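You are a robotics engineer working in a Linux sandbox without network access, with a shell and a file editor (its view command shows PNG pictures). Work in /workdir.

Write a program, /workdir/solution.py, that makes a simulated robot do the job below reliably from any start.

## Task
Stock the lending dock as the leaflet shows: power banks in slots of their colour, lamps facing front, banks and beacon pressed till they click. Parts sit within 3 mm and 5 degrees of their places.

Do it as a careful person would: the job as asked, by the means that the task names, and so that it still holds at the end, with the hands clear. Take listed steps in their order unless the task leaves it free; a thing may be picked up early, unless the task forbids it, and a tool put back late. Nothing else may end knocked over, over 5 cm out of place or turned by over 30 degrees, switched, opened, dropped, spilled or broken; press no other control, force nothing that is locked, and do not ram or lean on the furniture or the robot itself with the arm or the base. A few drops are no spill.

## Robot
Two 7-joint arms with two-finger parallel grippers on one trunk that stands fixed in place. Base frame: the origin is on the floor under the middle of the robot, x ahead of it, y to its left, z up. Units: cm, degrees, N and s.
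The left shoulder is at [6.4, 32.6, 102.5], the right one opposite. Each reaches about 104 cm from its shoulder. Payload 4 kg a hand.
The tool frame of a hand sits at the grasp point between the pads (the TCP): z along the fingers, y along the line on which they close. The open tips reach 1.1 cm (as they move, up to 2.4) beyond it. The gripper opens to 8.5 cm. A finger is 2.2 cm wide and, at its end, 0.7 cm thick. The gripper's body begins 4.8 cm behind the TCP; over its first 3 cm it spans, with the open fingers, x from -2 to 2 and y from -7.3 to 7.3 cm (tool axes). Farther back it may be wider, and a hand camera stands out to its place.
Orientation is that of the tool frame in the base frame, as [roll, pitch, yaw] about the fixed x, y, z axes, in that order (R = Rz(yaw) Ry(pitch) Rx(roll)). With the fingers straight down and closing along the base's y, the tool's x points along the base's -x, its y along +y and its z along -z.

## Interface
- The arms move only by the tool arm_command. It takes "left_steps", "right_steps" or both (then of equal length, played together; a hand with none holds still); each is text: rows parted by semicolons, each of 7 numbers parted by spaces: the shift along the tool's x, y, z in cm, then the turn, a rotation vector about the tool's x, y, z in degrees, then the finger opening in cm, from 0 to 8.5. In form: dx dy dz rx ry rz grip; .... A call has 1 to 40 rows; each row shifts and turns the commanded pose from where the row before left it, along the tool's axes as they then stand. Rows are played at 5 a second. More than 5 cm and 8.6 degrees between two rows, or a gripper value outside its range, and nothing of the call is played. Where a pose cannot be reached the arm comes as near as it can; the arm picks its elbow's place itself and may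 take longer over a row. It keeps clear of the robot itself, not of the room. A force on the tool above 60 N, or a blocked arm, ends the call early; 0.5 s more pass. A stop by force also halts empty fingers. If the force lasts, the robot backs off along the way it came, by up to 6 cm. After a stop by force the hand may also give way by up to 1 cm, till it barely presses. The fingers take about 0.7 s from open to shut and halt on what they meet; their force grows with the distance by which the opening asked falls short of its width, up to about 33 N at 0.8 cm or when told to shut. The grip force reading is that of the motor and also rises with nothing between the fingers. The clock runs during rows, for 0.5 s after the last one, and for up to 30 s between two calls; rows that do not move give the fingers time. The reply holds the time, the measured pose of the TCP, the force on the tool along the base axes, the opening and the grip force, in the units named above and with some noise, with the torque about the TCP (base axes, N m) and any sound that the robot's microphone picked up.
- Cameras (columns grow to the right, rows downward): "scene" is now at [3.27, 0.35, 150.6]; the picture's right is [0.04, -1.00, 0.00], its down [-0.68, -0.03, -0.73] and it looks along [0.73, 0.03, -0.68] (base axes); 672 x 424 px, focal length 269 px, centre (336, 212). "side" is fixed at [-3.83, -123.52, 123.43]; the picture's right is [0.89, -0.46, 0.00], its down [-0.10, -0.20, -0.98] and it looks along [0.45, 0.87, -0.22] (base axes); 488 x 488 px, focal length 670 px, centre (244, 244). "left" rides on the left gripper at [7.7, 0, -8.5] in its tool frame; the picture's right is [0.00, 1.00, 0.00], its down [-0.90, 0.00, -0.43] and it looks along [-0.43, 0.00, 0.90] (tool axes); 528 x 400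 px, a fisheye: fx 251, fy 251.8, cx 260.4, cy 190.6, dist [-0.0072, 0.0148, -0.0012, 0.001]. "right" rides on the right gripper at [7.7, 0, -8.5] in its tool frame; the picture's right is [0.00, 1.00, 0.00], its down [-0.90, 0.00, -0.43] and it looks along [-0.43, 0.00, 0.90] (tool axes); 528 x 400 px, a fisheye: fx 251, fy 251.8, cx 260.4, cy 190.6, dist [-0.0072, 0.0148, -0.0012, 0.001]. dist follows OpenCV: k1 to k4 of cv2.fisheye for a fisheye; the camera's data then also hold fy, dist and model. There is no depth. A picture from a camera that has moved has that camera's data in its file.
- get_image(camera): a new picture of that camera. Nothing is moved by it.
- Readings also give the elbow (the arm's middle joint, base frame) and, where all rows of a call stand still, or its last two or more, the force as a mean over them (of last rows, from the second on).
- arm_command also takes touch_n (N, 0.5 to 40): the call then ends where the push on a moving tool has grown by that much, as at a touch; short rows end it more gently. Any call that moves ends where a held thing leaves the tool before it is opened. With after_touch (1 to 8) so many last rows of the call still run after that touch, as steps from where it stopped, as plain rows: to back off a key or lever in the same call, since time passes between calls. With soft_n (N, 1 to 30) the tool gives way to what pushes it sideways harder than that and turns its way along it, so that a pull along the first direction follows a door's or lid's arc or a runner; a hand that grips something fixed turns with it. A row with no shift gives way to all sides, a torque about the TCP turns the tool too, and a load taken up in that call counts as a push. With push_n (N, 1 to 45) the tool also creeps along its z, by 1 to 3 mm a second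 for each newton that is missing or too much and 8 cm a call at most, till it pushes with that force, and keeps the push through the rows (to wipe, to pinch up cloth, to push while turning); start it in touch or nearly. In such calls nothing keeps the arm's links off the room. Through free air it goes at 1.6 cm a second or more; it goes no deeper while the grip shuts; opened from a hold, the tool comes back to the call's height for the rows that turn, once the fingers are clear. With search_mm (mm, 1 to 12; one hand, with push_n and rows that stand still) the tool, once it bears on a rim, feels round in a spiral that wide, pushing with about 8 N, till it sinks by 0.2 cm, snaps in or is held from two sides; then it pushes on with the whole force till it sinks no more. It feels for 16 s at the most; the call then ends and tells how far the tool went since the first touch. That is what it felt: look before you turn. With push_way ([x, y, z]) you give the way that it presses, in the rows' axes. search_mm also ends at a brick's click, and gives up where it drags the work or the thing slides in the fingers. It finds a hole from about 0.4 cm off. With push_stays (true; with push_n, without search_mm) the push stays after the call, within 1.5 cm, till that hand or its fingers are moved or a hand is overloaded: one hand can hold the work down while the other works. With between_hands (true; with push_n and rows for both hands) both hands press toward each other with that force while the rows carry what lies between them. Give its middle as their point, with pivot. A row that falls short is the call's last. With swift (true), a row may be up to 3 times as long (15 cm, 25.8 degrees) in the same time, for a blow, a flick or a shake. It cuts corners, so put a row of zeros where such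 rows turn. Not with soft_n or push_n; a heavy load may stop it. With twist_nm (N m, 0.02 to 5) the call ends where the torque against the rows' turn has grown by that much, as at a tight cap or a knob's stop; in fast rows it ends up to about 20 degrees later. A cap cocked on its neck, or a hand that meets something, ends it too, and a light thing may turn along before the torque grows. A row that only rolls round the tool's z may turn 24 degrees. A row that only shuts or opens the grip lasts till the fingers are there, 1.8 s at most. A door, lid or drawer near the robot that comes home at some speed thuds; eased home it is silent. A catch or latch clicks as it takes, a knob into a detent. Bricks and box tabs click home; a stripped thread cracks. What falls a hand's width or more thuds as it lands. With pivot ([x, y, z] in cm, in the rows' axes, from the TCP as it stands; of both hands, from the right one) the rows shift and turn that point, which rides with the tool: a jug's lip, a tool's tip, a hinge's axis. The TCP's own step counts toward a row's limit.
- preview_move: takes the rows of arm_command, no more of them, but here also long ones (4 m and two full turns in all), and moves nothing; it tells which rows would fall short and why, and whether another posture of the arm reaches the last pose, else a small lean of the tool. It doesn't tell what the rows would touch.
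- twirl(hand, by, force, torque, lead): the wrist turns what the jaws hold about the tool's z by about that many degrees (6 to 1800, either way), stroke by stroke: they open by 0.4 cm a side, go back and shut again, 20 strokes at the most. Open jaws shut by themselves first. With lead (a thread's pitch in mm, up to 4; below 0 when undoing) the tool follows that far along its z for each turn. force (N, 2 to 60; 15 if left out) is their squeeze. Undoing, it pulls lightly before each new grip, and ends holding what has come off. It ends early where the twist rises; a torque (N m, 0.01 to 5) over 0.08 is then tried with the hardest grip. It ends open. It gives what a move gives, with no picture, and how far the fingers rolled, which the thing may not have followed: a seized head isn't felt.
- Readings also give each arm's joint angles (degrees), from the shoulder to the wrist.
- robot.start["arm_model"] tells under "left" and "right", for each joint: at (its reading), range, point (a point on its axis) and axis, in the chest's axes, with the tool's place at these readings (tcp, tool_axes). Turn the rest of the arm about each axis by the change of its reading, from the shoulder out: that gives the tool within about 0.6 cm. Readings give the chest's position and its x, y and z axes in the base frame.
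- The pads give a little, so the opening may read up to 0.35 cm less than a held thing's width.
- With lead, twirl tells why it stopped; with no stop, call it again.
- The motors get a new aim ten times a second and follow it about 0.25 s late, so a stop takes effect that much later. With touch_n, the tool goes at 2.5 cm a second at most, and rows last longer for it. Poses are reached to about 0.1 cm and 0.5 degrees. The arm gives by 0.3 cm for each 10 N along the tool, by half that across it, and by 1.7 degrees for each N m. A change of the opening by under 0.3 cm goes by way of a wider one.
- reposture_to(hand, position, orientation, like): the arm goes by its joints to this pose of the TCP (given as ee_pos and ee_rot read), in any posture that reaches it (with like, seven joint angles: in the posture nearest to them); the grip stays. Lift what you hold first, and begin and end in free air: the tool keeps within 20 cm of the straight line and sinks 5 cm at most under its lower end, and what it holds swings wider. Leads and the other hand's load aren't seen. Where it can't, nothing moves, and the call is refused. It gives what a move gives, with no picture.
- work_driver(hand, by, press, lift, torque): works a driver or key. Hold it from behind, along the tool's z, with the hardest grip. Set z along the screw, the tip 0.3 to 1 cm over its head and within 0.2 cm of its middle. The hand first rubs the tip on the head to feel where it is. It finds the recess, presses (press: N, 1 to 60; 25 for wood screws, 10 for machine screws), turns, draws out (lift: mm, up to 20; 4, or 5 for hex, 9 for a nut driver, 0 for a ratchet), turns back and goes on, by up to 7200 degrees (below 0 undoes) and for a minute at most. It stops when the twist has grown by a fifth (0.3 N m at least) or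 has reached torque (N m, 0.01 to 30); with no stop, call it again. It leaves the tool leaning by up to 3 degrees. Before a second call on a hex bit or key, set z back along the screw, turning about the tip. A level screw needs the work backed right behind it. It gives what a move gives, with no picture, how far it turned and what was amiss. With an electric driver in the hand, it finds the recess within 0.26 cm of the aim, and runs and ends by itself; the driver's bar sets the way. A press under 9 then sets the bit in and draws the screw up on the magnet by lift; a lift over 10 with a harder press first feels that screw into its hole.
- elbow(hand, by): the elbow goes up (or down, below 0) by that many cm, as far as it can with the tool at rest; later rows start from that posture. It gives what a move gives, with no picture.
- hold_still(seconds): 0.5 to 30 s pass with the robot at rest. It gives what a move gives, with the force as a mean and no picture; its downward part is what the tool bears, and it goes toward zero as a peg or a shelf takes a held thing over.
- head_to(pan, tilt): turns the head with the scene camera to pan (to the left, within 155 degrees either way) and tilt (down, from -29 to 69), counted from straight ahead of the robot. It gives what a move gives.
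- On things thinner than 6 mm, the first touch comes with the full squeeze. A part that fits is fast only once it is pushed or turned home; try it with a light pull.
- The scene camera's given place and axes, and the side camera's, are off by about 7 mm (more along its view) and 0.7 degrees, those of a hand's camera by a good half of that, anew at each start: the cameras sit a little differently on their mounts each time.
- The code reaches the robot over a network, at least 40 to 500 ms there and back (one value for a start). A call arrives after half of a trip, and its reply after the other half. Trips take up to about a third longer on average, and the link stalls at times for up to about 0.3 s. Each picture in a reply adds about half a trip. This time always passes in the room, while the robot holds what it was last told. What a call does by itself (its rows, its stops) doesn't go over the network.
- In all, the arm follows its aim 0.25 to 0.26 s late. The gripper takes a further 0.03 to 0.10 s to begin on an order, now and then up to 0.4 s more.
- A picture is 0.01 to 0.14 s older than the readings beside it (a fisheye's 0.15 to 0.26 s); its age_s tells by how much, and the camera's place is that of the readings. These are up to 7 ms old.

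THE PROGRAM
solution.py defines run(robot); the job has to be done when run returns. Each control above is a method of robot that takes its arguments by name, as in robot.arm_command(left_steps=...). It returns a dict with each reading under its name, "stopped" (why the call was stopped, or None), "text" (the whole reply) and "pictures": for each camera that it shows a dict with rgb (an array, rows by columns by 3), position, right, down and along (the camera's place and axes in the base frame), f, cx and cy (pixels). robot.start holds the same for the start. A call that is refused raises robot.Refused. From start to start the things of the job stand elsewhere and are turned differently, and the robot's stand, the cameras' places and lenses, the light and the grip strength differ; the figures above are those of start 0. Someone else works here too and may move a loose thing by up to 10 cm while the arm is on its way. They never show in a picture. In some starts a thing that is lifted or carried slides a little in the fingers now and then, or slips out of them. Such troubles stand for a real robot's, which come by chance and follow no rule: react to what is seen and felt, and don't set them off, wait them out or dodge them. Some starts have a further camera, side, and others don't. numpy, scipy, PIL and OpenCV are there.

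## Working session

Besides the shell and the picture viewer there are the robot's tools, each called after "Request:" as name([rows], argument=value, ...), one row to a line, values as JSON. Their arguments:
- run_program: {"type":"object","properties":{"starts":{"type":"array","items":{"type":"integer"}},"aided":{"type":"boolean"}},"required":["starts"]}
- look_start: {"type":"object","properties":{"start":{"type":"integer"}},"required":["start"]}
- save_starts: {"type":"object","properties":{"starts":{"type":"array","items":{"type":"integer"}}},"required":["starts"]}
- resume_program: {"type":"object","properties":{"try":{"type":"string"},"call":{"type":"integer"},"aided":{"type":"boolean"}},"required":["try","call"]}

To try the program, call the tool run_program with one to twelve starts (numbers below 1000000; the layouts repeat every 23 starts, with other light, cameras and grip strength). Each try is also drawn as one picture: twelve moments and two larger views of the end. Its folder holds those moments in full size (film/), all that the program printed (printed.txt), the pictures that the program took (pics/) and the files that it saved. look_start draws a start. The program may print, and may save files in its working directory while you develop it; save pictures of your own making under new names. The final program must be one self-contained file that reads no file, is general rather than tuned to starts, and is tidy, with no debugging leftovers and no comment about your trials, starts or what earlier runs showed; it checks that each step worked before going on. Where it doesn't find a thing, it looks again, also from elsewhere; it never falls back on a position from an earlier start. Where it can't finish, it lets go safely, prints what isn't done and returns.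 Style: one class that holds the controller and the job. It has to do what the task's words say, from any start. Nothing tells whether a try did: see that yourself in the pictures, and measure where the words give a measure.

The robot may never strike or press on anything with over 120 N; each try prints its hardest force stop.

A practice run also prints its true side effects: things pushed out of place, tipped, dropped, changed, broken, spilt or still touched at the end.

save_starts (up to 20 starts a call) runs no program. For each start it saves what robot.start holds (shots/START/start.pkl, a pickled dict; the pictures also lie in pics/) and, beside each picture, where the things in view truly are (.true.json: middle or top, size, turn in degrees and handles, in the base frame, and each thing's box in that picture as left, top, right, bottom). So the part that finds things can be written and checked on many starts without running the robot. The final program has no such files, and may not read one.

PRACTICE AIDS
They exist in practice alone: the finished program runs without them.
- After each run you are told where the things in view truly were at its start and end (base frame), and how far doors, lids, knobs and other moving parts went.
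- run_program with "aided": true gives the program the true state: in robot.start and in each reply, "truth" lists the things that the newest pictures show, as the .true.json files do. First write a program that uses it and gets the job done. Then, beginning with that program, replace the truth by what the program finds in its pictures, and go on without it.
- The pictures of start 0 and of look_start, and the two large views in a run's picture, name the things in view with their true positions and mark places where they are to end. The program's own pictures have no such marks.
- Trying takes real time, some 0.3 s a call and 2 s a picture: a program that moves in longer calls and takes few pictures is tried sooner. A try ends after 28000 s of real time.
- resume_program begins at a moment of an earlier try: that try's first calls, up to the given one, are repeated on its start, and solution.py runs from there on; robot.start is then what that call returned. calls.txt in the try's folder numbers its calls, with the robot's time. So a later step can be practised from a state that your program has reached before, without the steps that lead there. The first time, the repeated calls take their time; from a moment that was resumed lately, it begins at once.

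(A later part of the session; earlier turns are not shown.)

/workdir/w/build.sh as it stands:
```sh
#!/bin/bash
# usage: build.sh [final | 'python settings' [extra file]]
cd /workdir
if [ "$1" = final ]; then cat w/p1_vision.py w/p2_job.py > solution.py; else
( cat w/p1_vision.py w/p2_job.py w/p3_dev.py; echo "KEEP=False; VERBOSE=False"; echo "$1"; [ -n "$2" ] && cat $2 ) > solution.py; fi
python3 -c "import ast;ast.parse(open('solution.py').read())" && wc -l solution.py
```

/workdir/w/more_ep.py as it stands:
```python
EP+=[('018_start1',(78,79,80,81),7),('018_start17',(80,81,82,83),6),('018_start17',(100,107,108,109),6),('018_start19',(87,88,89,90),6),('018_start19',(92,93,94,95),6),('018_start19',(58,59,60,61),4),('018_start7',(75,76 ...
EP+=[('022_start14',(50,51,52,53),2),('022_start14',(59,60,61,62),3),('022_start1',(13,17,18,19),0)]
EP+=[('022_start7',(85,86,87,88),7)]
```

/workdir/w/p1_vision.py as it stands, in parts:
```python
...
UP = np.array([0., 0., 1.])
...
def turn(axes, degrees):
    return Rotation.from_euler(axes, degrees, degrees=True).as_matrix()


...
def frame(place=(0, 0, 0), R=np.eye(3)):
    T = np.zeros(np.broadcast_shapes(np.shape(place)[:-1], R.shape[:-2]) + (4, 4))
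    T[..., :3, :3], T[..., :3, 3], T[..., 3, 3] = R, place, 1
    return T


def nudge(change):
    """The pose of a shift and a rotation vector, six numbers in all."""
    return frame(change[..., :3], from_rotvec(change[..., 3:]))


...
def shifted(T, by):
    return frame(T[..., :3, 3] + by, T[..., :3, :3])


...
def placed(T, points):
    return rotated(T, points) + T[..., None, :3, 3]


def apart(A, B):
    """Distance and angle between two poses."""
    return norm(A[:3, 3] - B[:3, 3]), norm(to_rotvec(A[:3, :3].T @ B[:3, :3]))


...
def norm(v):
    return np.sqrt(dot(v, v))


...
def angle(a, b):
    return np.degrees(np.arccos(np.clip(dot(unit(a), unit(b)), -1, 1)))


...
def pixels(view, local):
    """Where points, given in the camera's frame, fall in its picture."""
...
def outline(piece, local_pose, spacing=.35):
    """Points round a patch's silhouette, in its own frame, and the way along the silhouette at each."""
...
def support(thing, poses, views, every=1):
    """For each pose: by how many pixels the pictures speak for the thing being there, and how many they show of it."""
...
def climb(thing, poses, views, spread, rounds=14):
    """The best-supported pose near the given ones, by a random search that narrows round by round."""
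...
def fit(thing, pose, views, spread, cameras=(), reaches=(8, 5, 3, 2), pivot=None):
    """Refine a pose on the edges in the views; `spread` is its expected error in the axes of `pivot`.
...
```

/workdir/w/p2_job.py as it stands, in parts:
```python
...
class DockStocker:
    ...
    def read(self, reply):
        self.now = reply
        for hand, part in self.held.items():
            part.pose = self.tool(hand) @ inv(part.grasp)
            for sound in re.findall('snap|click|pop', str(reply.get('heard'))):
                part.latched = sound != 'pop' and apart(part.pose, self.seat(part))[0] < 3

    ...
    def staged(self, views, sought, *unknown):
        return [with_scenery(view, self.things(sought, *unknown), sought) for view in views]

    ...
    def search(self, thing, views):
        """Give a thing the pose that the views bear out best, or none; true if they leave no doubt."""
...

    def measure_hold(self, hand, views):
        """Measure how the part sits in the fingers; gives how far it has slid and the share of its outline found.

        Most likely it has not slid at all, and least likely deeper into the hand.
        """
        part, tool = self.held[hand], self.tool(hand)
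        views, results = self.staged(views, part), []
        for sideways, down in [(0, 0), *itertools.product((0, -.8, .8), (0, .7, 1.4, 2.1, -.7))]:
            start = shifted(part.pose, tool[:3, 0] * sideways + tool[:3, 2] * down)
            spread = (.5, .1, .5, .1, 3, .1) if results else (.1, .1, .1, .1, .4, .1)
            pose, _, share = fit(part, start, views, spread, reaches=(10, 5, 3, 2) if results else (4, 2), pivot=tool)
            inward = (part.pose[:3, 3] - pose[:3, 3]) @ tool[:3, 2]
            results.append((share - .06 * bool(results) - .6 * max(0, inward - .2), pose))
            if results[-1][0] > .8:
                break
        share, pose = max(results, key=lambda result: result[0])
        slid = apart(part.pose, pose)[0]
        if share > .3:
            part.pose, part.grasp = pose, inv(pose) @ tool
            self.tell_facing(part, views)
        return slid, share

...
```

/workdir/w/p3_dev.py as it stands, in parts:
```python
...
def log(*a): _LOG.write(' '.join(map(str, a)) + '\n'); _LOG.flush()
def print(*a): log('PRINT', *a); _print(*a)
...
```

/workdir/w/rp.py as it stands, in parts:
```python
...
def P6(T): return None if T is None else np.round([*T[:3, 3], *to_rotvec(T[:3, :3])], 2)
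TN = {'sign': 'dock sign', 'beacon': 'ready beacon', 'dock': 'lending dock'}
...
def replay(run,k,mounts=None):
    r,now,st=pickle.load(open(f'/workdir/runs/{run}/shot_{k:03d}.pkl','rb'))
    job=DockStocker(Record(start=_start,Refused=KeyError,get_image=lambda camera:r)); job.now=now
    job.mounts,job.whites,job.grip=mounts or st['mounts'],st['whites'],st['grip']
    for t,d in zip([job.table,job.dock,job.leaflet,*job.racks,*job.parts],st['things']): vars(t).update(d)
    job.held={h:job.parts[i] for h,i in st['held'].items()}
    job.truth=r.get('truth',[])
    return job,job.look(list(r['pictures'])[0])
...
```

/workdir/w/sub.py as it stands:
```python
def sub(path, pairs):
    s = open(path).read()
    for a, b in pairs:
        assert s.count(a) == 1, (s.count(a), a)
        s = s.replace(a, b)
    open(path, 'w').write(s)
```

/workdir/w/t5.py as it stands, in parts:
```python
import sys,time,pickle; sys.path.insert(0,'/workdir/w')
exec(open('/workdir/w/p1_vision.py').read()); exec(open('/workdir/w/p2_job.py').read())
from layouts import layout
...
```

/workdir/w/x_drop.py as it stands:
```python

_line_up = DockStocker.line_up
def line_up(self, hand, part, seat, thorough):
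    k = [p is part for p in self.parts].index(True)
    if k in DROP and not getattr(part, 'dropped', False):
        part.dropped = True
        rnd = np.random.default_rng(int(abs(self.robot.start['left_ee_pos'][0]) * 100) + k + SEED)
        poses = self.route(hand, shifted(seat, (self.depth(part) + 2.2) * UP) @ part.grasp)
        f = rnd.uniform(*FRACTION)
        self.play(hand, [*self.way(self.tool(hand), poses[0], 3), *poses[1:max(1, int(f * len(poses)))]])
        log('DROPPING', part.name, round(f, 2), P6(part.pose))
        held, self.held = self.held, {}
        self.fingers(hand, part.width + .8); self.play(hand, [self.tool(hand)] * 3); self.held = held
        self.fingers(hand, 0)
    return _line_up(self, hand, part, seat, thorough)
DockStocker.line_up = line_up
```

```bash
cd /workdir; w/build.sh "KEEP=True; VERBOSE=False; DROP=(0,3,5,6,7); SEED=1; FRACTION=(0,1)" w/x_drop.py
```

```text
1424 solution.py
```

Request:
run_program(starts=[14,9,2,17], aided=true)

```text
start 14: the program ran to its end; ended at 1146 s after 500 calls; force stops 0; side effects: none; picture: runs/035_start14/film.png
truly, at the start (base frame, cm): dock sign middle [73.4, 18.3, 80.3], turned -121.0 degrees; red power bank middle [74.0, -34.0, 80.2], turned -121.0 degrees; teal power bank middle [68.4, 21.3, 80.2], turned -121.0 degrees; yellow power bank middle [58.6, 27.2, 80.2], turned 59.0 degrees; yellow power bank middle [78.8, -36.9, 80.2], turned -121.0 degrees; red power bank middle [63.5, 24.3, 80.2], turned -121.0 degrees; teal power bank middle [69.2, -31.1, 80.2], turned 59.0 degrees; ready beacon middle [64.0, -28.0, 78.5], turned -121.0 degrees; returns rack middle [71.6, -32.6, 75.6], turned -121.0 degrees; returns rack middle [65.9, 22.8,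 75.6], turned -121.0 degrees; lending dock middle [65.5, -5.0, 77.5], turned -90.0 degrees
truly, at the end (base frame, cm): dock sign middle [71.5, -3.0, 84.2], turned -90.0 degrees; red power bank middle [65.7, -5.0, 80.8], turned -90.0 degrees; teal power bank middle [60.3, -5.0, 80.8], turned -90.0 degrees; yellow power bank middle [65.7, 3.0, 80.8], turned -89.0 degrees; yellow power bank middle [60.3, -13.0, 80.8], turned -90.0 degrees; red power bank middle [60.3, 3.0, 80.8], turned -90.0 degrees; teal power bank middle [65.7, -13.0, 80.8], turned -90.0 degrees; ready beacon middle [71.3, -14.5, 82.3], turned -96.0 degrees; returns rack middle [71.6, -32.6, 75.6], turned -121.0 degrees; returns rack middle [65.9, 22.8, 75.6], turned -121.0 degrees
teal: it is not in the fingers
yellow: it is not in the fingers
red: it is not in the fingers
beacon: it is not in the fingers
sign: it is not in the fingers
sign: the fingers did not get it
The dock is stocked.

start 9: the program ran to its end; ended at 1337 s after 666 calls; force stops 0; side effects: none; picture: runs/035_start9/film.png
truly, at the start (base frame, cm): dock sign middle [72.2, 11.0, 80.3], turned -107.0 degrees; red power bank middle [63.1, -34.0, 80.2], turned -103.0 degrees; teal power bank middle [66.6, 12.7, 80.2], turned -107.0 degrees; yellow power bank middle [55.7, 16.0, 80.2], turned 73.0 degrees; yellow power bank middle [68.6, -35.2, 80.2], turned -103.0 degrees; red power bank middle [61.1, 14.3, 80.2], turned -107.0 degrees; teal power bank middle [57.6, -32.7, 80.2], turned 77.0 degrees; ready beacon middle [51.8, -31.3, 78.5], turned -103.0 degrees; returns rack middle [60.3, -33.3, 75.6], turned -103.0 degrees; lending dock middle [60.5, -10.0, 77.5], turned -90.0 degrees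; returns rack middle [63.8, 13.5, 75.6], turned -107.0 degrees
truly, at the end (base frame, cm): dock sign middle [66.5, -8.0, 84.2], turned 90.0 degrees; red power bank middle [60.7, -10.0, 80.8], turned -90.0 degrees; teal power bank middle [55.3, -10.0, 80.8], turned -90.0 degrees; yellow power bank middle [60.7, -2.0, 80.8], turned -90.0 degrees; yellow power bank middle [55.3, -18.0, 80.8], turned -90.0 degrees; red power bank middle [55.3, -2.0, 80.8], turned -90.0 degrees; teal power bank middle [60.7, -18.0, 80.8], turned -91.0 degrees; ready beacon middle [66.3, -19.5, 82.3], turned -96.0 degrees; returns rack middle [60.3, -33.3, 75.6], turned -103.0 degrees
teal: it is not in the fingers
red: it is not in the fingers
yellow: it is not in the fingers
red: it is not in the fingers
beacon: it is not in the fingers
sign: it is not in the fingers
sign: the fingers did not get it
sign: the fingers did not get it
sign: it is not in the fingers
sign: the fingers did not get it
The dock is stocked.

start 2: the program ran to its end; ended at 1540 s after 731 calls; force stops 0; side effects: none; picture: runs/035_start2/film.png
truly, at the start (base frame, cm): dock sign middle [77.1, 35.6, 80.3], turned -66.0 degrees; red power bank middle [65.2, -20.3, 80.2], turned -86.0 degrees; teal power bank middle [71.7, 33.2, 80.2], turned -66.0 degrees; yellow power bank middle [61.3, 28.6, 80.2], turned 114.0 degrees; yellow power bank middle [70.8, -19.9, 80.2], turned -86.0 degrees; red power bank middle [66.5, 30.9, 80.2], turned -66.0 degrees; teal power bank middle [59.5, -20.6, 80.2], turned 94.0 degrees; ready beacon middle [53.5, -21.0, 78.5], turned -86.0 degrees; returns rack middle [62.3, -20.4, 75.6], turned -86.0 degrees; lending dock middle [70.5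, 5.0, 77.5], turned -90.0 degrees
truly, at the end (base frame, cm): dock sign middle [76.5, 7.0, 84.2], turned -90.0 degrees; red power bank middle [70.7, 5.0, 80.8], turned -90.0 degrees; teal power bank middle [65.3, 5.0, 80.8], turned -90.0 degrees; yellow power bank middle [70.7, 13.0, 80.8], turned -90.0 degrees; yellow power bank middle [65.3, -3.0, 80.8], turned -91.0 degrees; red power bank middle [65.3, 13.0, 80.8], turned -90.0 degrees; teal power bank middle [70.7, -3.0, 80.8], turned -90.0 degrees; ready beacon middle [76.3, -4.5, 82.3], turned -173.0 degrees; returns rack middle [62.3, -20.7, 75.6], turned -85.0 degrees; returns rack middle [69.1, 32.1, 75.6], turned -66.0 degrees
teal: it is not in the fingers
yellow: it is not in the fingers
yellow: the left hand finds no free way
yellow: it is not in the fingers
red: it is not in the fingers
beacon: it is not in the fingers
sign: it does not go into its seat
sign: it does not go into its seat
The dock is stocked.

start 17: the program ran to its end; ended at 1053 s after 497 calls; force stops 0; side effects: none; picture: runs/035_start17/film.png
truly, at the start (base frame, cm): dock sign middle [60.0, 34.2, 80.3], turned -88.0 degrees; red power bank middle [71.2, -16.7, 80.2], turned -96.0 degrees; teal power bank middle [54.1, 34.0, 80.2], turned -88.0 degrees; yellow power bank middle [42.7, 33.6, 80.2], turned 92.0 degrees; yellow power bank middle [76.8, -17.3, 80.2], turned -96.0 degrees; red power bank middle [48.4, 33.8, 80.2], turned -88.0 degrees; teal power bank middle [65.6, -16.1, 80.2], turned 84.0 degrees; ready beacon middle [59.6, -15.5, 78.5], turned -96.0 degrees; returns rack middle [51.2, 33.9, 75.6], turned -88.0 degrees; returns rack middle [68.4, -16.4, 75.6], turned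 -96.0 degrees; lending dock middle [60.5, 10.0, 77.5], turned -90.0 degrees
truly, at the end (base frame, cm): dock sign middle [66.5, 12.0, 84.2], turned -90.0 degrees; red power bank middle [60.7, 10.0, 80.8], turned -91.0 degrees; teal power bank middle [55.3, 10.0, 80.8], turned -90.0 degrees; yellow power bank middle [60.7, 18.0, 80.8], turned -90.0 degrees; yellow power bank middle [55.3, 2.0, 80.8], turned -90.0 degrees; red power bank middle [55.3, 18.0, 80.8], turned -90.0 degrees; teal power bank middle [60.7, 2.0, 80.8], turned -90.0 degrees; ready beacon middle [66.3, 0.5, 82.3], turned 62.0 degrees; returns rack middle [51.2, 33.9, 75.6], turned -88.0 degrees
teal: it is not in the fingers
yellow: it is not in the fingers
red: it is not in the fingers
beacon: it is not in the fingers
sign: it is not in the fingers
The dock is stocked.
```

```bash
cd /workdir; awk '/DROPPING beacon/{f=1} f' runs/035_start2/log.txt | grep -v "^   pic" | grep -vE "search|unwind" | sed 's/  */ /g' | cut -c1-200 | head -70
```

```text
DROPPING beacon 0.01 [ 53.62 -21.63 90.2 -0.28 0.09 3.3 ]
 ! 429 937.8 right ['heard: thud'] [53.34, -21.63, 92.4] [0.6, 0.7, 1.0] 3.3
PRINT beacon: it is not in the fingers
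1031.3 plan_pick(1.0s) beacon right at [-1.5 0. 3.54] z [ 0.57 0. -0.82] cam [-0.82 0. -0.57] w 2.5 0.75
1040.5 confirm(0.0s) beacon True 0.97 [-0. -0. 0. 0.] err [ 0.02 -0. -0.09] yaw -16.7 tilt 93.3/93
1075.1 measure_hold(0.2s) 2 views slid 0.36 share 0.88 G [-1.81 0.02 3.72] [-0. -0. 0. 0.] err [ 0.42 -0.08 -0.21] yaw 82.0 tilt 0.1/1
1075.1 line_up(1.4s) dock [70.53 4.99 77.42 -0. -0. -0.02]
 ! 495 1085.2 right ['stopped in row 5 (right hand): the force on the tool changed by as much as was asked; the '] [74.52, -4.67, 87.27] [-1.4, -0.6, 0.2] 2.32
 ! 496 1090.4 right ['the right tool went since the first touch: [0.26, 0.06, -1.38]', 'heard: snap', 'stopped in row 2 (right hand): it sank and bears again, or is held from two sides; the com'] [74.
1090.4 insert(0.0s) True click True off [ 0.37 -0.06 -0.04] F [1.2, -0.2, 0.8]
1093.6 confirm(0.0s) beacon True 0.96 [-0. -0. 0. 0.] err [ 0.08 -0.1 -0.1 ] yaw 83.3 tilt 0.0/0
1098.7 plan_pick(0.7s) sign left at [0. 0.32 3.77] z [ 0. -0.77 -0.64] cam [ 0. 0.64 -0.77] w 0.6 0.75
1120.7 confirm(0.1s) sign True 0.99 [ 2. 2. -2. -2.] err [ 0.16 -0.08 -0.1 ] yaw -0.3 tilt 0.0/0
DROPPING sign 0.82 [76.63 9.88 89.97 0. -0.13 2.75]
 ! 522 1144.4 left ['stopped in row 1 (left hand): the force on the tool changed by as much as was asked; the c'] [76.59, 7.33, 93.74] [-0.6, -0.2, 0.2] 0.62
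1152.8 measure_hold(1.6s) 2 views slid 1.12 share 0.12 G [0. 0.32 3.77] [ 2. 2. -2. -2.] err [-0.02 3.63 3.27] yaw -0.0 tilt 0.2/32
1152.8 line_up(2.5s) dock [70.61 5.01 77.41 -0. -0. -0.08]
 ! 530 1156.2 left ['stopped in row 2 (left hand): the force on the tool changed by as much as was asked; the c'] [76.57, 7.36, 93.74] [-1.0, 0.6, 0.7] 0.62
1156.2 insert(0.0s) False click False off [-0.06 0.05 5.86] F [-1.0, 0.6, 0.7]
 ! 533 1160.7 left ['stopped in row 2 (left hand): the force on the tool changed by as much as was asked; the c'] [76.58, 7.26, 93.7] [0.0, 0.4, 1.0] 0.62
1167.0 measure_hold(1.5s) 2 views slid 1.99 share 0.11 G [0. 0.32 3.77] [ 2. 2. -2. -2.] err [0.01 3.64 3.26] yaw -0.2 tilt 0.4/32
1167.0 line_up(2.3s) dock [70.61 5.03 77.41 -0. -0. -0.1 ]
 ! 541 1170.3 left ['stopped in row 2 (left hand): the force on the tool changed by as much as was asked; the c'] [76.57, 7.3, 93.73] [-0.1, -0.1, 0.8] 0.62
1170.3 insert(0.0s) False click False off [-0.01 -0.05 5.85] F [-0.1, -0.1, 0.8]
 ! 544 1174.6 left ['stopped in row 1 (left hand): the force on the tool changed by as much as was asked; the c'] [76.67, 7.43, 93.71] [0.6, -0.2, 0.8] 0.62
1180.9 measure_hold(1.3s) 2 views slid 1.34 share 0.17 G [0. 0.32 3.77] [ 2. 2. -2. -2.] err [0.05 3.61 3.24] yaw -0.1 tilt 0.3/32
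1180.9 line_up(2.1s) dock [70.6 5.02 77.42 -0. -0. -0.13]
 ! 552 1184.1 left ['stopped in row 2 (left hand): the force on the tool changed by as much as was asked; the c'] [76.66, 7.45, 93.71] [0.8, 0.3, 0.4] 0.62
1184.1 insert(0.0s) False click False off [0.04 0.12 5.82] F [0.8, 0.3, 0.4]
 ! 555 1188.4 left ['stopped in row 1 (left hand): the force on the tool changed by as much as was asked; the c'] [76.61, 7.18, 93.7] [0.6, -0.1, 0.1] 0.62
1194.6 measure_hold(1.4s) 2 views slid 1.33 share 0.20 G [0. 0.32 3.77] [ 2. 2. -2. -2.] err [0.01 3.59 3.25] yaw -0.1 tilt 0.2/32
1194.6 line_up(2.2s) dock [70.62 5.03 77.42 -0. -0. -0.17]
 ! 563 1197.9 left ['stopped in row 2 (left hand): the force on the tool changed by as much as was asked; the c'] [76.6, 7.27, 93.72] [0.6, -0.1, 0.5] 0.62
1197.9 insert(0.0s) False click False off [-0.02 -0.07 5.83] F [0.6, -0.1, 0.5]
 ! 566 1202.1 left ['stopped in row 1 (left hand): the force on the tool changed by as much as was asked; the c'] [76.63, 7.28, 93.72] [0.0, -0.4, 0.8] 0.62
1208.4 measure_hold(1.5s) 2 views slid 0.99 share 0.16 G [0. 0.32 3.77] [ 2. 2. -2. -2.] err [-0.02 3.62 3.26] yaw -0.2 tilt 0.1/32
1208.4 line_up(2.3s) dock [70.59 5.03 77.43 -0. -0. -0.19]
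 ! 574 1211.7 left ['stopped in row 2 (left hand): the force on the tool changed by as much as was asked; the c'] [76.7, 7.33, 93.73] [-0.4, 0.4, 1.1] 0.62
1211.7 insert(0.0s) False click False off [0.1 0. 5.83] F [-0.4, 0.4, 1.1]
PRINT sign: it does not go into its seat
 ! 580 1232.3 left ['stopped in row 3 (left hand): the force on the tool changed by as much as was asked; the c'] [44.62, 1.03, 86.72] [0.2, 0.8, 0.6] 0.62
1282.4 plan_pick(0.8s) sign left at [0. 0.32 3.77] z [ 0. -0.77 -0.64] cam [ 0. 0.64 -0.77] w 0.6 0.75
1297.0 confirm(0.1s) sign True 0.98 [ 2. 2. -2. -2.] err [ 0.06 0.04 -0.07] yaw 0.3 tilt 32.2/32
 ! 616 1320.3 left ['stopped in row 3 (left hand): the force on the tool changed by as much as was asked; the c'] [76.46, 7.35, 92.84] [1.0, -0.4, 0.7] 0.6
1328.9 measure_hold(1.4s) 2 views slid 2.55 share 0.14 G [0. 0.32 3.77] [ 2. 2. -2. -2.] err [-0.05 3.15 2.27] yaw -0.4 tilt 0.2/32
1328.9 line_up(2.3s) dock [70.61 5.03 77.42 -0. -0. -0.21]
 ! 624 1332.1 left ['stopped in row 2 (left hand): the force on the tool changed by as much as was asked; the c'] [76.56, 7.36, 92.83] [0.3, -0.4, 1.2] 0.6
1332.1 insert(0.0s) False click False off [-0.05 0.05 4.94] F [0.3, -0.4, 1.2]
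 ! 627 1336.6 left ['stopped in row 1 (left hand): the force on the tool changed by as much as was asked; the c'] [76.65, 7.32, 92.81] [0.1, 1.3, 0.3] 0.6
1342.8 measure_hold(1.3s) 2 views slid 2.54 share 0.15 G [0. 0.32 3.77] [ 2. 2. -2. -2.] err [0.04 3.17 2.34] yaw -0.3 tilt 0.2/32
1342.8 line_up(2.0s) dock [70.6 5.03 77.43 -0. -0. -0.23]
 ! 635 1346.0 left ['stopped in row 2 (left hand): the force on the tool changed by as much as was asked; the c'] [76.64, 7.32, 92.81] [-0.4, -0.1, 0.3] 0.6
1346.0 insert(0.0s) False click False off [ 0.02 -0.02 4.92] F [-0.4, -0.1, 0.3]
 ! 638 1350.7 left ['stopped in row 1 (left hand): the force on the tool changed by as much as was asked; the c'] [76.6, 7.28, 92.81] [0.3, 0.2, 0.3] 0.6
1357.0 measure_hold(1.5s) 2 views slid 2.58 share 0.17 G [0. 0.32 3.77] [ 2. 2. -2. -2.] err [0.02 3.17 2.36] yaw 0.5 tilt 0.2/32
1357.0 line_up(2.2s) dock [70.62 5.02 77.43 -0. -0. -0.26]
 ! 646 1360.2 left ['stopped in row 2 (left hand): the force on the tool changed by as much as was asked; the c'] [76.63, 7.32, 92.83] [-0.2, -0.2, 1.0] 0.6
1360.2 insert(0.0s) False click False off [0.01 0.01 4.93] F [-0.2, -0.2, 1.0]
 ! 649 1364.9 left ['stopped in row 2 (left hand): the force on the tool changed by as much as was asked; the c'] [76.69, 7.37, 92.78] [0.0, 0.0, 0.2] 0.6
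1371.1 measure_hold(1.4s) 2 views slid 2.75 share 0.16 G [0. 0.32 3.77] [ 2. 2. -2. -2.] err [0.07 3.14 2.31] yaw -0.5 tilt 0.4/32
1371.1 line_up(2.1s) dock [70.61 5.03 77.44 -0. -0. -0.25]
 ! 657 1374.3 left ['stopped in row 2 (left hand): the force on the tool changed by as much as was asked; the c'] [76.64, 7.39, 92.77] [-0.3, -0.2, -0.2] 0.6
1374.3 insert(0.0s) False click False off [0.02 0.04 4.87] F [-0.3, -0.2, -0.2]
 ! 660 1379.0 left ['stopped in row 1 (left hand): the force on the tool changed by as much as was asked; the c'] [76.58, 7.3, 92.81] [-0.8, 0.1, 1.1] 0.6
1385.1 measure_hold(1.5s) 2 views slid 2.53 share 0.19 G [0. 0.32 3.77] [ 2. 2. -2. -2.] err [0.09 3.2 2.33] yaw -0.0 tilt 0.2/32
1385.1 line_up(2.2s) dock [70.59 5.03 77.44 -0. -0. -0.27]
 ! 668 1388.5 left ['stopped in row 2 (left hand): the force on the tool changed by as much as was asked; the c'] [76.59, 7.29, 92.8] [0.1, -0.7, 0.1] 0.6
1388.5 insert(0.0s) False click False off [ 0. -0.03 4.89] F [0.1, -0.7, 0.1]
PRINT sign: it does not go into its seat
 ! 674 1409.0 left ['stopped in row 5 (left hand): the force on the tool changed by as much as was asked; the c'] [44.64, -2.82, 85.83] [0.0, -0.5, 0.7] 0.6
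```

```bash
cd /workdir; cat w/rp.py; cat w/t9.py | head -40; grep -n -B3 "measure_hold" runs/035_start2/log.txt | grep -E "pic|measure" | tail -42 | cut -c1-120 | head -24; grep -l "measure_hold.*share 0\.[0-4]" runs/0[23]*/log.txt | tr '\n' ' '
```

```text
# replay helper: job, view = replay(run, shot)
import sys,time,pickle,glob,re; sys.path.insert(0,'/workdir/w')
for f in ('p1_vision','p2_job','ov'): exec(open(f'/workdir/w/{f}.py').read())
np.set_printoptions(suppress=True,linewidth=200,precision=2)
def P6(T): return None if T is None else np.round([*T[:3, 3], *to_rotvec(T[:3, :3])], 2)
TN = {'sign': 'dock sign', 'beacon': 'ready beacon', 'dock': 'lending dock'}
_start=pickle.load(open('/workdir/shots/0/start.pkl','rb'))
def replay(run,k,mounts=None):
    r,now,st=pickle.load(open(f'/workdir/runs/{run}/shot_{k:03d}.pkl','rb'))
    job=DockStocker(Record(start=_start,Refused=KeyError,get_image=lambda camera:r)); job.now=now
    job.mounts,job.whites,job.grip=mounts or st['mounts'],st['whites'],st['grip']
    for t,d in zip([job.table,job.dock,job.leaflet,*job.racks,*job.parts],st['things']): vars(t).update(d)
    job.held={h:job.parts[i] for h,i in st['held'].items()}
    job.truth=r.get('truth',[])
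    return job,job.look(list(r['pictures'])[0])
def truth(job,part):
    c=[t for t in job.truth if TN.get(part.name,part.name+' power') in t['name']]
    if not c: return None
    t=min(c,key=lambda t:norm(t['centre']-part.pose[:3,3])); return frame(t['centre'],turn('z',t['yaw']+90))
def crop(view,part,im,scale,half=60):
    u=pixels(view,placed(inv(view.pose),part.pose[None,:3,3]))[0]
    h,w=view.rgb.shape[:2]
    if view.camera!='scene': u=np.array([w-1,h-1])-u
    x,y=np.int32(np.clip(u,half,(w-half,h-half))*scale); return im[y-half*scale:y+half*scale,x-half*scale:x+half*scale]
# replay searches for fallen parts
exec(open('/workdir/w/rp.py').read())
EP=[('013_start3',s,p) for s,p in [((13,14,15,16),0),((21,22,23,24),1),((29,30,31,32),2),((41,42,43,44),3),((49,50,51,52),4),((54,55,56,57),4),((59,60,61,62),4),((67,68,69,70),5),((79,80,81,82),6),((79,83,84,85),6),((105,106,107,108),7)]]
EP+=[('013_start9',s,p) for s,p in [((13,14,15,16),0),((17,18,19,20),0),((30,31,32,33),1),((36,37,38,39),1),((46,47,48,49),2),((54,55,56,57),3),((64,65,66,67),4),((76,77,78,79),5),((84,85,86,87),6),((84,88,89,90),6),((113,114,115,116),7)]]
exec(open('/workdir/w/more_ep.py').read())
def episode(run,shots,p):
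    rs=[replay(run,k) for k in shots]; job=rs[-1][0]; views=[v for _,v in rs]; part=job.parts[p]
    job.table.pose[:2,3]=job.dock.pose[:2,3]
    tr=[t for j,_ in rs for t in j.truth if TN.get(part.name,part.name+' power') in t['name']]
    others=[q for q in job.parts if q is not part and q.name==part.name and q.pose is not None]
    tr=[t for t in tr if all(norm(t['centre']-q.pose[:3,3])>1 for q in others)]
    return job,views,part,tr[-1] if tr else None
if __name__=='__main__':
  for n in eval(sys.argv[1]) if len(sys.argv)>1 else range(len(EP)):
    job,views,part,t=episode(*EP[n]); o=''
    job.search(part,views[:1]); o+='head '+('None' if part.pose is None else f"{norm(part.pose[:2,3]-t['centre'][:2]):.1f}")
    t0=time.time(); job.search(part,views); dt=time.time()-t0
    if part.pose is None: print(n,part.name,o,'NOT FOUND',t['centre']); continue
    t0=time.time(); plan=job.plan_pick(part); o+=f' plan {time.time()-t0:.0f}s'
    if plan: h,G,w,_=plan; pl=f'{h} w{w} at {G[:3,3]} z {(part.pose@G)[:3,2]}'
    else:
        t0=time.time()
        try: h,T,push=job.plan_shove(part); pl=f'SHOVE {h} from {T[:3,3]} z {T[:3,2]} push {push} part at {part.pose[:3,3]} {time.time()-t0:.0f}s'
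        except RuntimeError: pl='NO WAY'
    print(n,part.name,o,f"{dt:.0f}s err",part.pose[:3,3]-t['centre'],f"tilt {angle(part.pose[:3,2],UP):.0f}/{t['tilt']}",pl,flush=True)
217-   pic 81 call 529 left
218:1152.8 measure_hold(1.6s) 2 views slid 1.12 share 0.12 G [0.   0.32 3.77] [ 2.  2. -2. -2.] err [-0.02  3.63  3.27] 
223-   pic 82 call 534 left
224-   pic 83 call 538 right
225-   pic 84 call 540 left
226:1167.0 measure_hold(1.5s) 2 views slid 1.99 share 0.11 G [0.   0.32 3.77] [ 2.  2. -2. -2.] err [0.01 3.64 3.26] yaw
231-   pic 85 call 545 left
232-   pic 86 call 549 right
233-   pic 87 call 551 left
234:1180.9 measure_hold(1.3s) 2 views slid 1.34 share 0.17 G [0.   0.32 3.77] [ 2.  2. -2. -2.] err [0.05 3.61 3.24] yaw
239-   pic 88 call 556 left
240-   pic 89 call 560 right
241-   pic 90 call 562 left
242:1194.6 measure_hold(1.4s) 2 views slid 1.33 share 0.20 G [0.   0.32 3.77] [ 2.  2. -2. -2.] err [0.01 3.59 3.25] yaw
247-   pic 91 call 567 left
248-   pic 92 call 571 right
249-   pic 93 call 573 left
250:1208.4 measure_hold(1.5s) 2 views slid 0.99 share 0.16 G [0.   0.32 3.77] [ 2.  2. -2. -2.] err [-0.02  3.62  3.26] 
268-   pic 99 call 617 left
269-   pic 100 call 621 right
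270-   pic 101 call 623 left
271:1328.9 measure_hold(1.4s) 2 views slid 2.55 share 0.14 G [0.   0.32 3.77] [ 2.  2. -2. -2.] err [-0.05  3.15  2.27] 
276-   pic 102 call 628 left
277-   pic 103 call 632 right
runs/022_start17/log.txt runs/032_start19/log.txt runs/035_start2/log.txt 
```

```bash
cd /workdir; cp w/p2_job.py w/p2_job.033; cp w/p1_vision.py w/p1_vision.033; python3 - <<'E'
exec(open('w/sub.py').read())
sub('w/p2_job.py', [('''    def measure_hold(self, hand, views):
        """Measure how the part sits in the fingers; gives how far it has slid and the share of its outline found.

        Most likely it has not slid at all, and least likely deeper into the hand.
        """
        part, tool = self.held[hand], self.tool(hand)
        views, results = self.staged(views, part), []
        for sideways, down in [(0, 0), *itertools.product((0, -.8, .8), (0, .7, 1.4, 2.1, -.7))]:
            start = shifted(part.pose, tool[:3, 0] * sideways + tool[:3, 2] * down)
            spread = (.5, .1, .5, .1, 3, .1) if results else (.1, .1, .1, .1, .4, .1)
            pose, _, share = fit(part, start, views, spread, reaches=(10, 5, 3, 2) if results else (4, 2), pivot=tool)
            inward = (part.pose[:3, 3] - pose[:3, 3]) @ tool[:3, 2]
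            results.append((share - .06 * bool(results) - .6 * max(0, inward - .2), pose))
''', '''    def held_guesses(self, part, tool, views):
        """Likely poses of a held part: as it was grasped, slid a little, and slid and swung by any amount."""
        yield part.pose
        for sideways, down in itertools.product((0, -.8, .8), (0, .7, 1.4, 2.1, -.7)):
            yield shifted(part.pose, tool[:3, 0] * sideways + tool[:3, 2] * down)
        changes = np.mgrid[-4:5, 0:1, -1:5, 0:1, -60:61:10, 0:1].reshape(6, -1).T
        closing = abs(part.grasp[:3, 1])
        yield climb(part, tool @ nudge(changes) @ inv(part.grasp), views, [*(1 - closing) / 2, *closing * 5])

    def measure_hold(self, hand, views):
        """Measure how the part sits in the fingers; gives how far it has slid and the share of its outline found.

        Most likely it has not slid at all, and least likely it has swung or gone deeper into the hand.
        """
        part, tool = self.held[hand], self.tool(hand)
        views, results = self.staged(views, part), []
        for start in self.held_guesses(part, tool, views):
            spread = (.5, .1, .5, .1, 3, .1) if results else (.1, .1, .1, .1, .4, .1)
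            pose, _, share = fit(part, start, views, spread, reaches=(10, 5, 3, 2) if results else (4, 2), pivot=tool)
            inward, swung = (inv(pose) @ tool)[:3, 3] - part.grasp[:3, 3], apart(part.pose, start)[1]
            inward = (part.pose[:3, 3] - pose[:3, 3]) @ tool[:3, 2]
            results.append((share - .06 * bool(results) - .6 * max(0, inward - .2) - min(.15, swung / 60), pose))
'''), ('''            inward, swung = (inv(pose) @ tool)[:3, 3] - part.grasp[:3, 3], apart(part.pose, start)[1]
            inward = (part.pose[:3, 3] - pose[:3, 3]) @ tool[:3, 2]
''','''            inward, swung = (part.pose[:3, 3] - pose[:3, 3]) @ tool[:3, 2], apart(part.pose, start)[1]
''')])
E
cat > w/t12.py <<'E'
# replay every measure_hold of some runs; print those where the outcome differs from the logged one
exec(open('/workdir/w/rp.py').read())
n=0
for d in sorted(x for pat in sys.argv[1:] for x in glob.glob(f'/workdir/runs/{pat}*')):
    run=d.split('/')[-1]; pics=[]
    for l in open(d+'/log.txt'):
        m=re.match(r'\s+pic (\d+) call \d+ (\w+)',l)
        if m: pics.append(int(m[1]))
        m=re.search(r'measure_hold\S+ (\d) views slid ([\d.]+) share ([-\d.]+)',l)
        if m and float(m[3])<=.8:
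            try: rs=[replay(run,k) for k in pics[-int(m[1]):]]
            except FileNotFoundError: break
            job=rs[-1][0]; (hand,part),=job.held.items(); before=part.pose
            t0=time.time(); slid,share=job.measure_hold(hand,[v for _,v in rs][::-1]); n+=1
            job.truth=[t for j,_ in rs for t in j.truth]
            c=[t for t in job.truth if TN.get(part.name,part.name+' power') in t['name']]
            e=''
            if c:
                t=min(c,key=lambda t:norm(t['centre']-part.pose[:3,3])); e=f"err {part.pose[:3,3]-t['centre']} tilt {angle(part.pose[:3,2],UP):.0f}/{t['tilt']}"
            if abs(slid-float(m[2]))>.12 or share<.45: print(run,pics[-1],part.name,m[1],'was',m[2],m[3],f'now {slid:.2f} {share:.2f} swung {apart(before,part.pose)[1]:.0f} {time.time()-t0:.1f}s',e,flush=True)
print(n,'replayed')
E
time python3 w/t12.py 035_ 032_ 034_ 2>&1 | cut -c1-170 | head -50
```

```text
032_start19 109 sign 2 was 0.94 0.18 now 0.94 0.18 swung 0 1.8s err [-2.38 -3.07  6.23] tilt 0/28
035_start2 81 sign 2 was 1.12 0.12 now 4.33 0.16 swung 0 1.8s err [-0.02  3.63  3.27] tilt 0/32
035_start2 84 sign 2 was 1.99 0.11 now 1.99 0.11 swung 0 1.7s err [0.01 3.64 3.26] tilt 0/32
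035_start2 87 sign 2 was 1.34 0.17 now 4.83 0.58 swung 31 1.9s err [0.13 0.02 0.01] tilt 30/32
035_start2 90 sign 2 was 1.33 0.20 now 1.33 0.20 swung 0 1.7s err [0.01 3.59 3.25] tilt 0/32
035_start2 93 sign 2 was 0.99 0.16 now 4.79 0.48 swung 29 1.8s err [0.1  0.04 0.08] tilt 29/32
035_start2 101 sign 2 was 2.55 0.14 now 3.99 0.37 swung 33 1.9s err [ 0.03 -0.02 -0.15] tilt 33/32
035_start2 104 sign 2 was 2.54 0.15 now 2.54 0.15 swung 0 1.9s err [0.04 3.17 2.34] tilt 0/32
035_start2 107 sign 2 was 2.58 0.17 now 3.93 0.45 swung 32 1.9s err [ 0.11  0.06 -0.04] tilt 32/32
035_start2 110 sign 2 was 2.75 0.16 now 2.75 0.16 swung 0 1.9s err [0.07 3.14 2.31] tilt 0/32
035_start2 113 sign 2 was 2.53 0.19 now 2.53 0.19 swung 0 2.0s err [0.09 3.2  2.33] tilt 0/32
36 replayed
real	1m0.957s
user	1m0.376s
sys	0m0.434s
```

```bash
cd /workdir; cat w/ov.py; cat > w/t6.py <<'E'
exec(open('/workdir/w/rp.py').read())
from PIL import Image
rows=[]
for run,ks in (('035_start2',(83,84)),('035_start2',(100,101)),('032_start19',(108,109))):
    rs=[replay(run,k) for k in ks]; job=rs[-1][0]; (hand,part),=job.held.items(); tool=job.tool(hand)
    views=job.staged([v for _,v in rs][::-1],part)
    *_,g=job.held_guesses(part,tool,views)
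    print(P6(g),P6(part.pose),support(part,np.array([g,part.pose]),views),[ (t['centre'],t['tilt']) for j,_ in rs for t in j.truth if 'sign' in t['name']])
    p,_,share=fit(part,g,views,(.5,.1,.5,.1,3,.1),reaches=(10,5,3,2),pivot=tool); print('  fit',P6(p),share)
    ims=[]
    for v in views:
        im=np.uint8(np.clip(v.rgb,0,1)*255).copy()
        for pose,c in ((g,(0,255,0)),(part.pose,(255,0,0))):
            for piece in part.patches:
                lp=inv(v.pose)@pose; u=pixels(v,placed(lp,outline(piece,lp)[0]))
                for x,y in np.int32(u): cv2.circle(im,(int(x),int(y)),1,c,-1)
        ims.append(im)
    rows.append(np.hstack(ims))
Image.fromarray(np.vstack(rows)).save('/workdir/w/o.png')
E
python3 w/t6.py
```

```text
def overlay(view,things,scale=2,reach=3):
    im=np.uint8(np.clip(cv2.resize(view.rgb,None,fx=scale,fy=scale,interpolation=cv2.INTER_CUBIC)*220,0,255))[...,::-1].copy()
    for t in things:
        for p in t.patches:
            if not p.crisp: continue
            L=inv(view.pose)@t.pose
            for u in pixels(view,placed(L,outline(p,L)[0])): cv2.circle(im,tuple(np.int32(np.rint((u+.5)*scale-.5).clip(-1e4,1e4))),1,(255,0,0),-1)
            if hasattr(view,'depth'):
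                for u in edges(p,t.patches,t.pose,view,reach)[1]: cv2.circle(im,tuple(np.int32(np.rint((u+.5)*scale-.5))),1,(0,255,0),-1)
    return im[::-1,::-1] if view.camera!='scene' else im
def sheet(ims,cols=2,out='/workdir/w/a.png'):
    h=max(i.shape[0] for i in ims); w=max(i.shape[1] for i in ims)
    ims=[np.pad(i,((0,h-i.shape[0]),(0,w-i.shape[1]),(0,0))) for i in ims]
    while len(ims)%cols: ims.append(ims[0]*0)
    cv2.imwrite(out,np.vstack([np.hstack(ims[i:i+cols]) for i in range(0,len(ims),cols)]))
[76.61  3.53 87.94  8.44 -0.4  -0.21] [76.61  6.94 89.96 -0.2  -0.38 -0.24] (array([7371.63,  200.02]), array([11418.93, 15092.15])) [([76.6, 3.3, 86.7], 32), ([76.6, 3.3, 86.7], 32)]
  fit [76.72  3.26 87.81 10.91 -0.42 -0.21] 0.3125
[ 76.43   3.48  86.03 -48.29   0.22  -0.33] [76.45  7.05 89.07  0.2   0.06 -0.38] (array([ 7444.61, -1059.09]), array([10572.77, 15064.21])) [([76.5, 3.9, 86.8], 32), ([76.5, 3.9, 86.8], 32)]
  fit [ 76.53   3.88  86.65 -32.93   0.16  -0.36] 0.5767195767195767
[66.43  9.31 87.48 77.86 -0.14 -0.17] [66.42  6.93 88.23  0.1  -0.   -0.2 ] (array([ 2383.35, -5810.52]), array([12675.93, 11318.88])) [([68.8, 10.0, 82.0], 28), ([68.8, 10.0, 82.0], 28)]
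  fit [66.51  9.55 87.53 75.95 -0.13 -0.18] 0.12389380530973451
```

View /workdir/w/o.png

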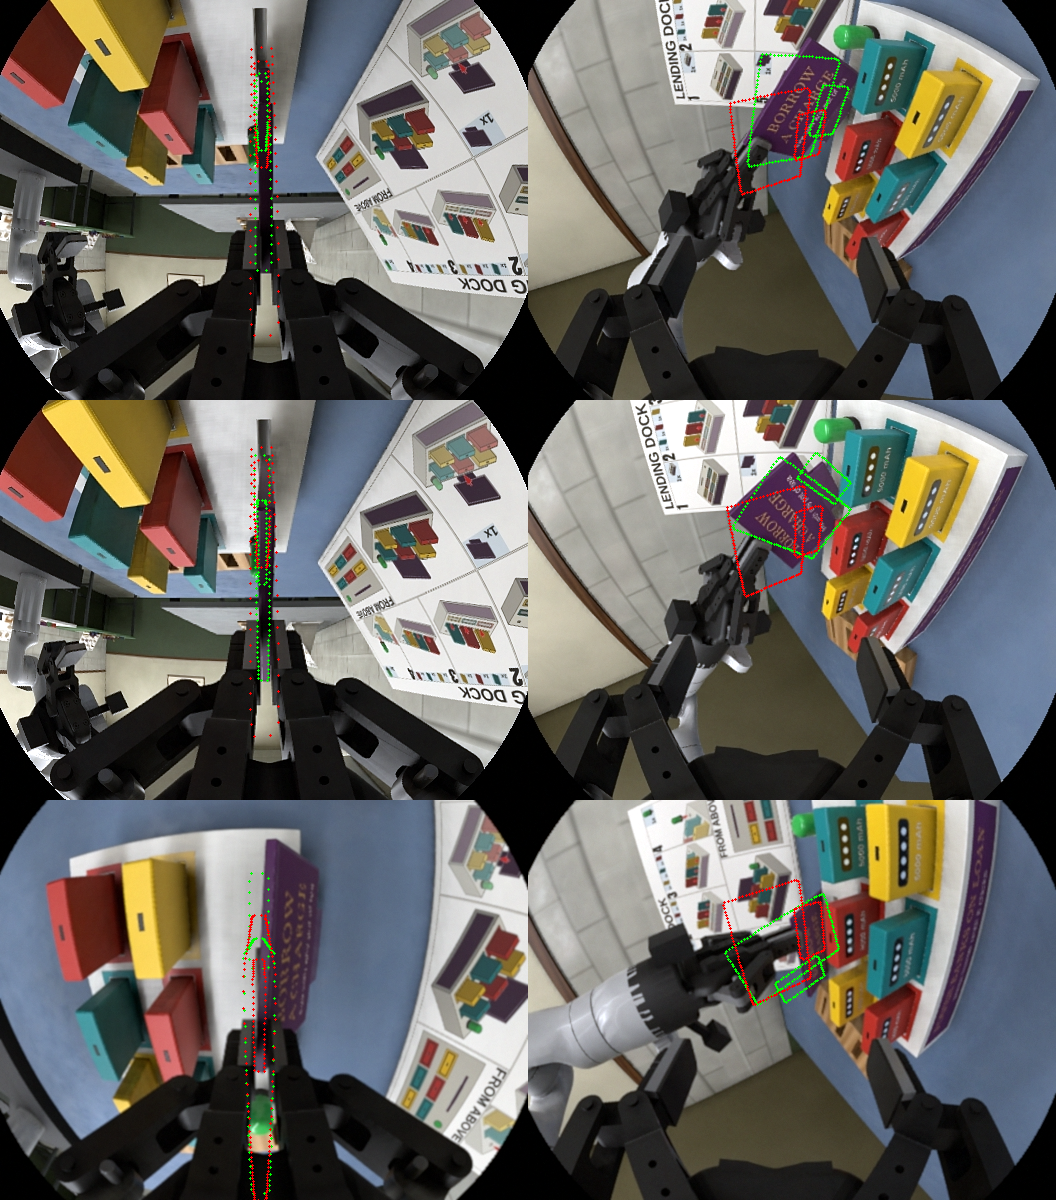

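```bash
cd /workdir; cat > w/t6.py <<'E'
exec(open('/workdir/w/rp.py').read())
for run,ks in [('035_start2',(k-1,k)) for k in (81,84,87,90,93,101,104,107,110,113)]:
    rs=[replay(run,k) for k in ks]; job=rs[-1][0]; (hand,part),=job.held.items(); tool=job.tool(hand)
    views=job.staged([v for _,v in rs][::-1],part)
    t=[t for j,_ in rs for t in j.truth if 'sign' in t['name']][-1]
    T=frame(t['centre'],turn('x',32 if ks[0]<95 else -32))
    changes = np.mgrid[-4:5, 0:1, -1:5, 0:1, -60:61:10, 0:1].reshape(6, -1).T
    closing = abs(part.grasp[:3, 1]); P=tool @ nudge(changes) @ inv(part.grasp)
    o=f'true {support(part,T[None],views[:1])[0][0]:.0f} {support(part,T[None],views[1:])[0][0]:.0f} |'
    for vs,sp in ((views,1),(views,2),(views[1:],1),(views[1:],2)):
        g=climb(part,P,vs,sp*np.array([*(1 - closing) / 2, *closing * 5]))
        p,_,share=fit(part,g,views,(.5,.1,.5,.1,3,.1),reaches=(10,5,3,2),pivot=tool)
        o+=f' {support(part,g[None],views[:1])[0][0]:.0f} {support(part,g[None],views[1:])[0][0]:.0f} {np.round(apart(g,T),1)}->{np.round(apart(p,T),1)} {share:.2f} |'
    print(o)
E
python3 w/t6.py | sed 's/  */ /g'
```

```text
true 1436 6021 | 1828 4520 [ 1.5 26.4]->[ 1. 24.3] 0.31 | 1732 5681 [0.7 7.8]->[0.1 0.7] 0.86 | 741 5579 [ 1. 108.6]->[ 1.2 107.7] 0.29 | 838 6602 [0.3 5.7]->[0.1 0.3] 0.86 |
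true 750 6089 | 2558 4814 [ 1.3 23.6]->[ 1.1 21.1] 0.31 | 2111 6163 [0.6 9.5]->[0.1 1.2] 0.87 | 1609 5538 [ 1. 109.5]->[ 1.3 108.6] 0.29 | 874 6539 [0.2 3.9]->[0.1 0.7] 0.90 |
true 873 5986 | 1634 5763 [ 0.7 11.8]->[0.1 1.6] 0.79 | 2554 5762 [ 0.3 13.7]->[0.1 2. ] 0.78 | 1465 5385 [ 0.4 104.4]->[ 0.9 102.9] 0.25 | 992 6505 [0.2 5.9]->[0.1 0.5] 0.87 |
true 1573 6015 | 3104 4046 [ 1.7 20.1]->[ 1. 16.2] 0.31 | 2488 6229 [0.6 5.1]->[0.1 0.5] 0.86 | 1609 5553 [ 1. 108.7]->[ 1.3 108.7] 0.31 | 980 6502 [0.3 4.4]->[0.1 0.5] 0.86 |
true 819 6212 | 2086 4873 [ 1. 17.2]->[0.1 3. ] 0.69 | 1442 6393 [ 0.5 10. ]->[0.1 0.9] 0.83 | 902 5498 [ 1. 108.4]->[ 1.2 107.6] 0.28 | 929 6519 [0.2 5.5]->[0.1 0.5] 0.87 |
true 65 5297 | 1998 5447 [ 0.9 16.3]->[0.2 1. ] 0.58 | 2008 5439 [ 1. 17.2]->[0.2 1.3] 0.54 | -279 6581 [0.2 3.1]->[0.1 0.4] 0.60 | -341 6546 [0.1 3.7]->[0.1 0.4] 0.60 |
true -677 6413 | 1699 5704 [ 1.2 20.8]->[ 1.1 17.4] 0.16 | 1594 5754 [ 1.2 17.7]->[0.6 9. ] 0.24 | -88 6805 [0. 0.8]->[0.1 0.4] 0.63 | -146 6794 [0.1 1.9]->[0.1 0.4] 0.63 |
true -807 6138 | 1209 5894 [ 1. 10.4]->[0.1 0.6] 0.66 | 1246 5827 [ 1.1 10.4]->[0.1 0.6] 0.66 | -115 6719 [0.1 1.7]->[0.1 0.6] 0.65 | -638 6590 [0.1 0.9]->[0.1 0.6] 0.65 |
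true -900 6097 | 1751 5685 [ 1. 17.6]->[0.3 4.2] 0.35 | 1754 5686 [ 1. 17.5]->[0.5 8.5] 0.26 | -246 6684 [0.1 2.6]->[0.1 0.6] 0.64 | -306 6644 [0.1 2.7]->[0.1 0.6] 0.64 |
true -1331 6289 | 1646 5685 [ 1.1 21.4]->[ 0.9 19.5] 0.25 | 1648 5611 [ 1.1 21.3]->[ 0.9 18.7] 0.24 | -375 6763 [0.2 1.5]->[0.2 0.2] 0.66 | -278 6634 [0.2 2.5]->[0.2 0.3] 0.66 |
```

```bash
cd /workdir; python3 - <<'E'
exec(open('w/sub.py').read())
sub('w/p2_job.py', [('''        yield climb(part, tool @ nudge(changes) @ inv(part.grasp), views, [*(1 - closing) / 2, *closing * 5])
''','''        yield climb(part, tool @ nudge(changes) @ inv(part.grasp), views[-1:], [*(1 - closing), *closing * 10])
''')])
E
(python3 w/t12.py 035_ 032_ 034_ 033_ > w/o1.txt 2>&1 &) ; python3 w/t12.py 025_ 026_ 019_ > w/o2.txt 2>&1; sleep 45; cut -c1-170 w/o1.txt w/o2.txt | head -60
```

```text
032_start19 109 sign 2 was 0.94 0.18 now 0.94 0.18 swung 0 1.6s err [-2.38 -3.07  6.23] tilt 0/28
035_start2 81 sign 2 was 1.12 0.12 now 4.90 0.65 swung 32 1.8s err [ 0.1   0.01 -0.03] tilt 32/32
035_start2 84 sign 2 was 1.99 0.11 now 4.91 0.69 swung 32 1.8s err [ 0.13 -0.02 -0.01] tilt 31/32
035_start2 87 sign 2 was 1.34 0.17 now 4.86 0.66 swung 32 1.9s err [ 0.13  0.03 -0.04] tilt 32/32
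035_start2 90 sign 2 was 1.33 0.20 now 4.89 0.65 swung 31 1.9s err [ 0.09 -0.04 -0.01] tilt 31/32
035_start2 93 sign 2 was 0.99 0.16 now 4.86 0.66 swung 31 1.9s err [ 0.1   0.02 -0.01] tilt 32/32
035_start2 101 sign 2 was 2.55 0.14 now 3.96 0.39 swung 32 1.8s err [ 0.02 -0.01 -0.11] tilt 32/32
035_start2 104 sign 2 was 2.54 0.15 now 3.91 0.42 swung 32 1.9s err [ 0.13  0.04 -0.01] tilt 32/32
035_start2 107 sign 2 was 2.58 0.17 now 3.92 0.44 swung 32 1.6s err [ 0.11  0.06 -0.04] tilt 32/32
035_start2 110 sign 2 was 2.75 0.16 now 3.89 0.43 swung 32 1.7s err [ 0.12  0.04 -0.04] tilt 32/32
035_start2 113 sign 2 was 2.53 0.19 now 3.90 0.45 swung 32 1.8s err [ 0.19  0.11 -0.05] tilt 32/32
54 replayed
025_start225 35 beacon 2 was 0.24 0.74 now 0.11 0.74 swung 0 1.4s 
025_start228 37 beacon 2 was 1.01 0.79 now 0.29 0.62 swung 1 1.2s 
63 replayed
```

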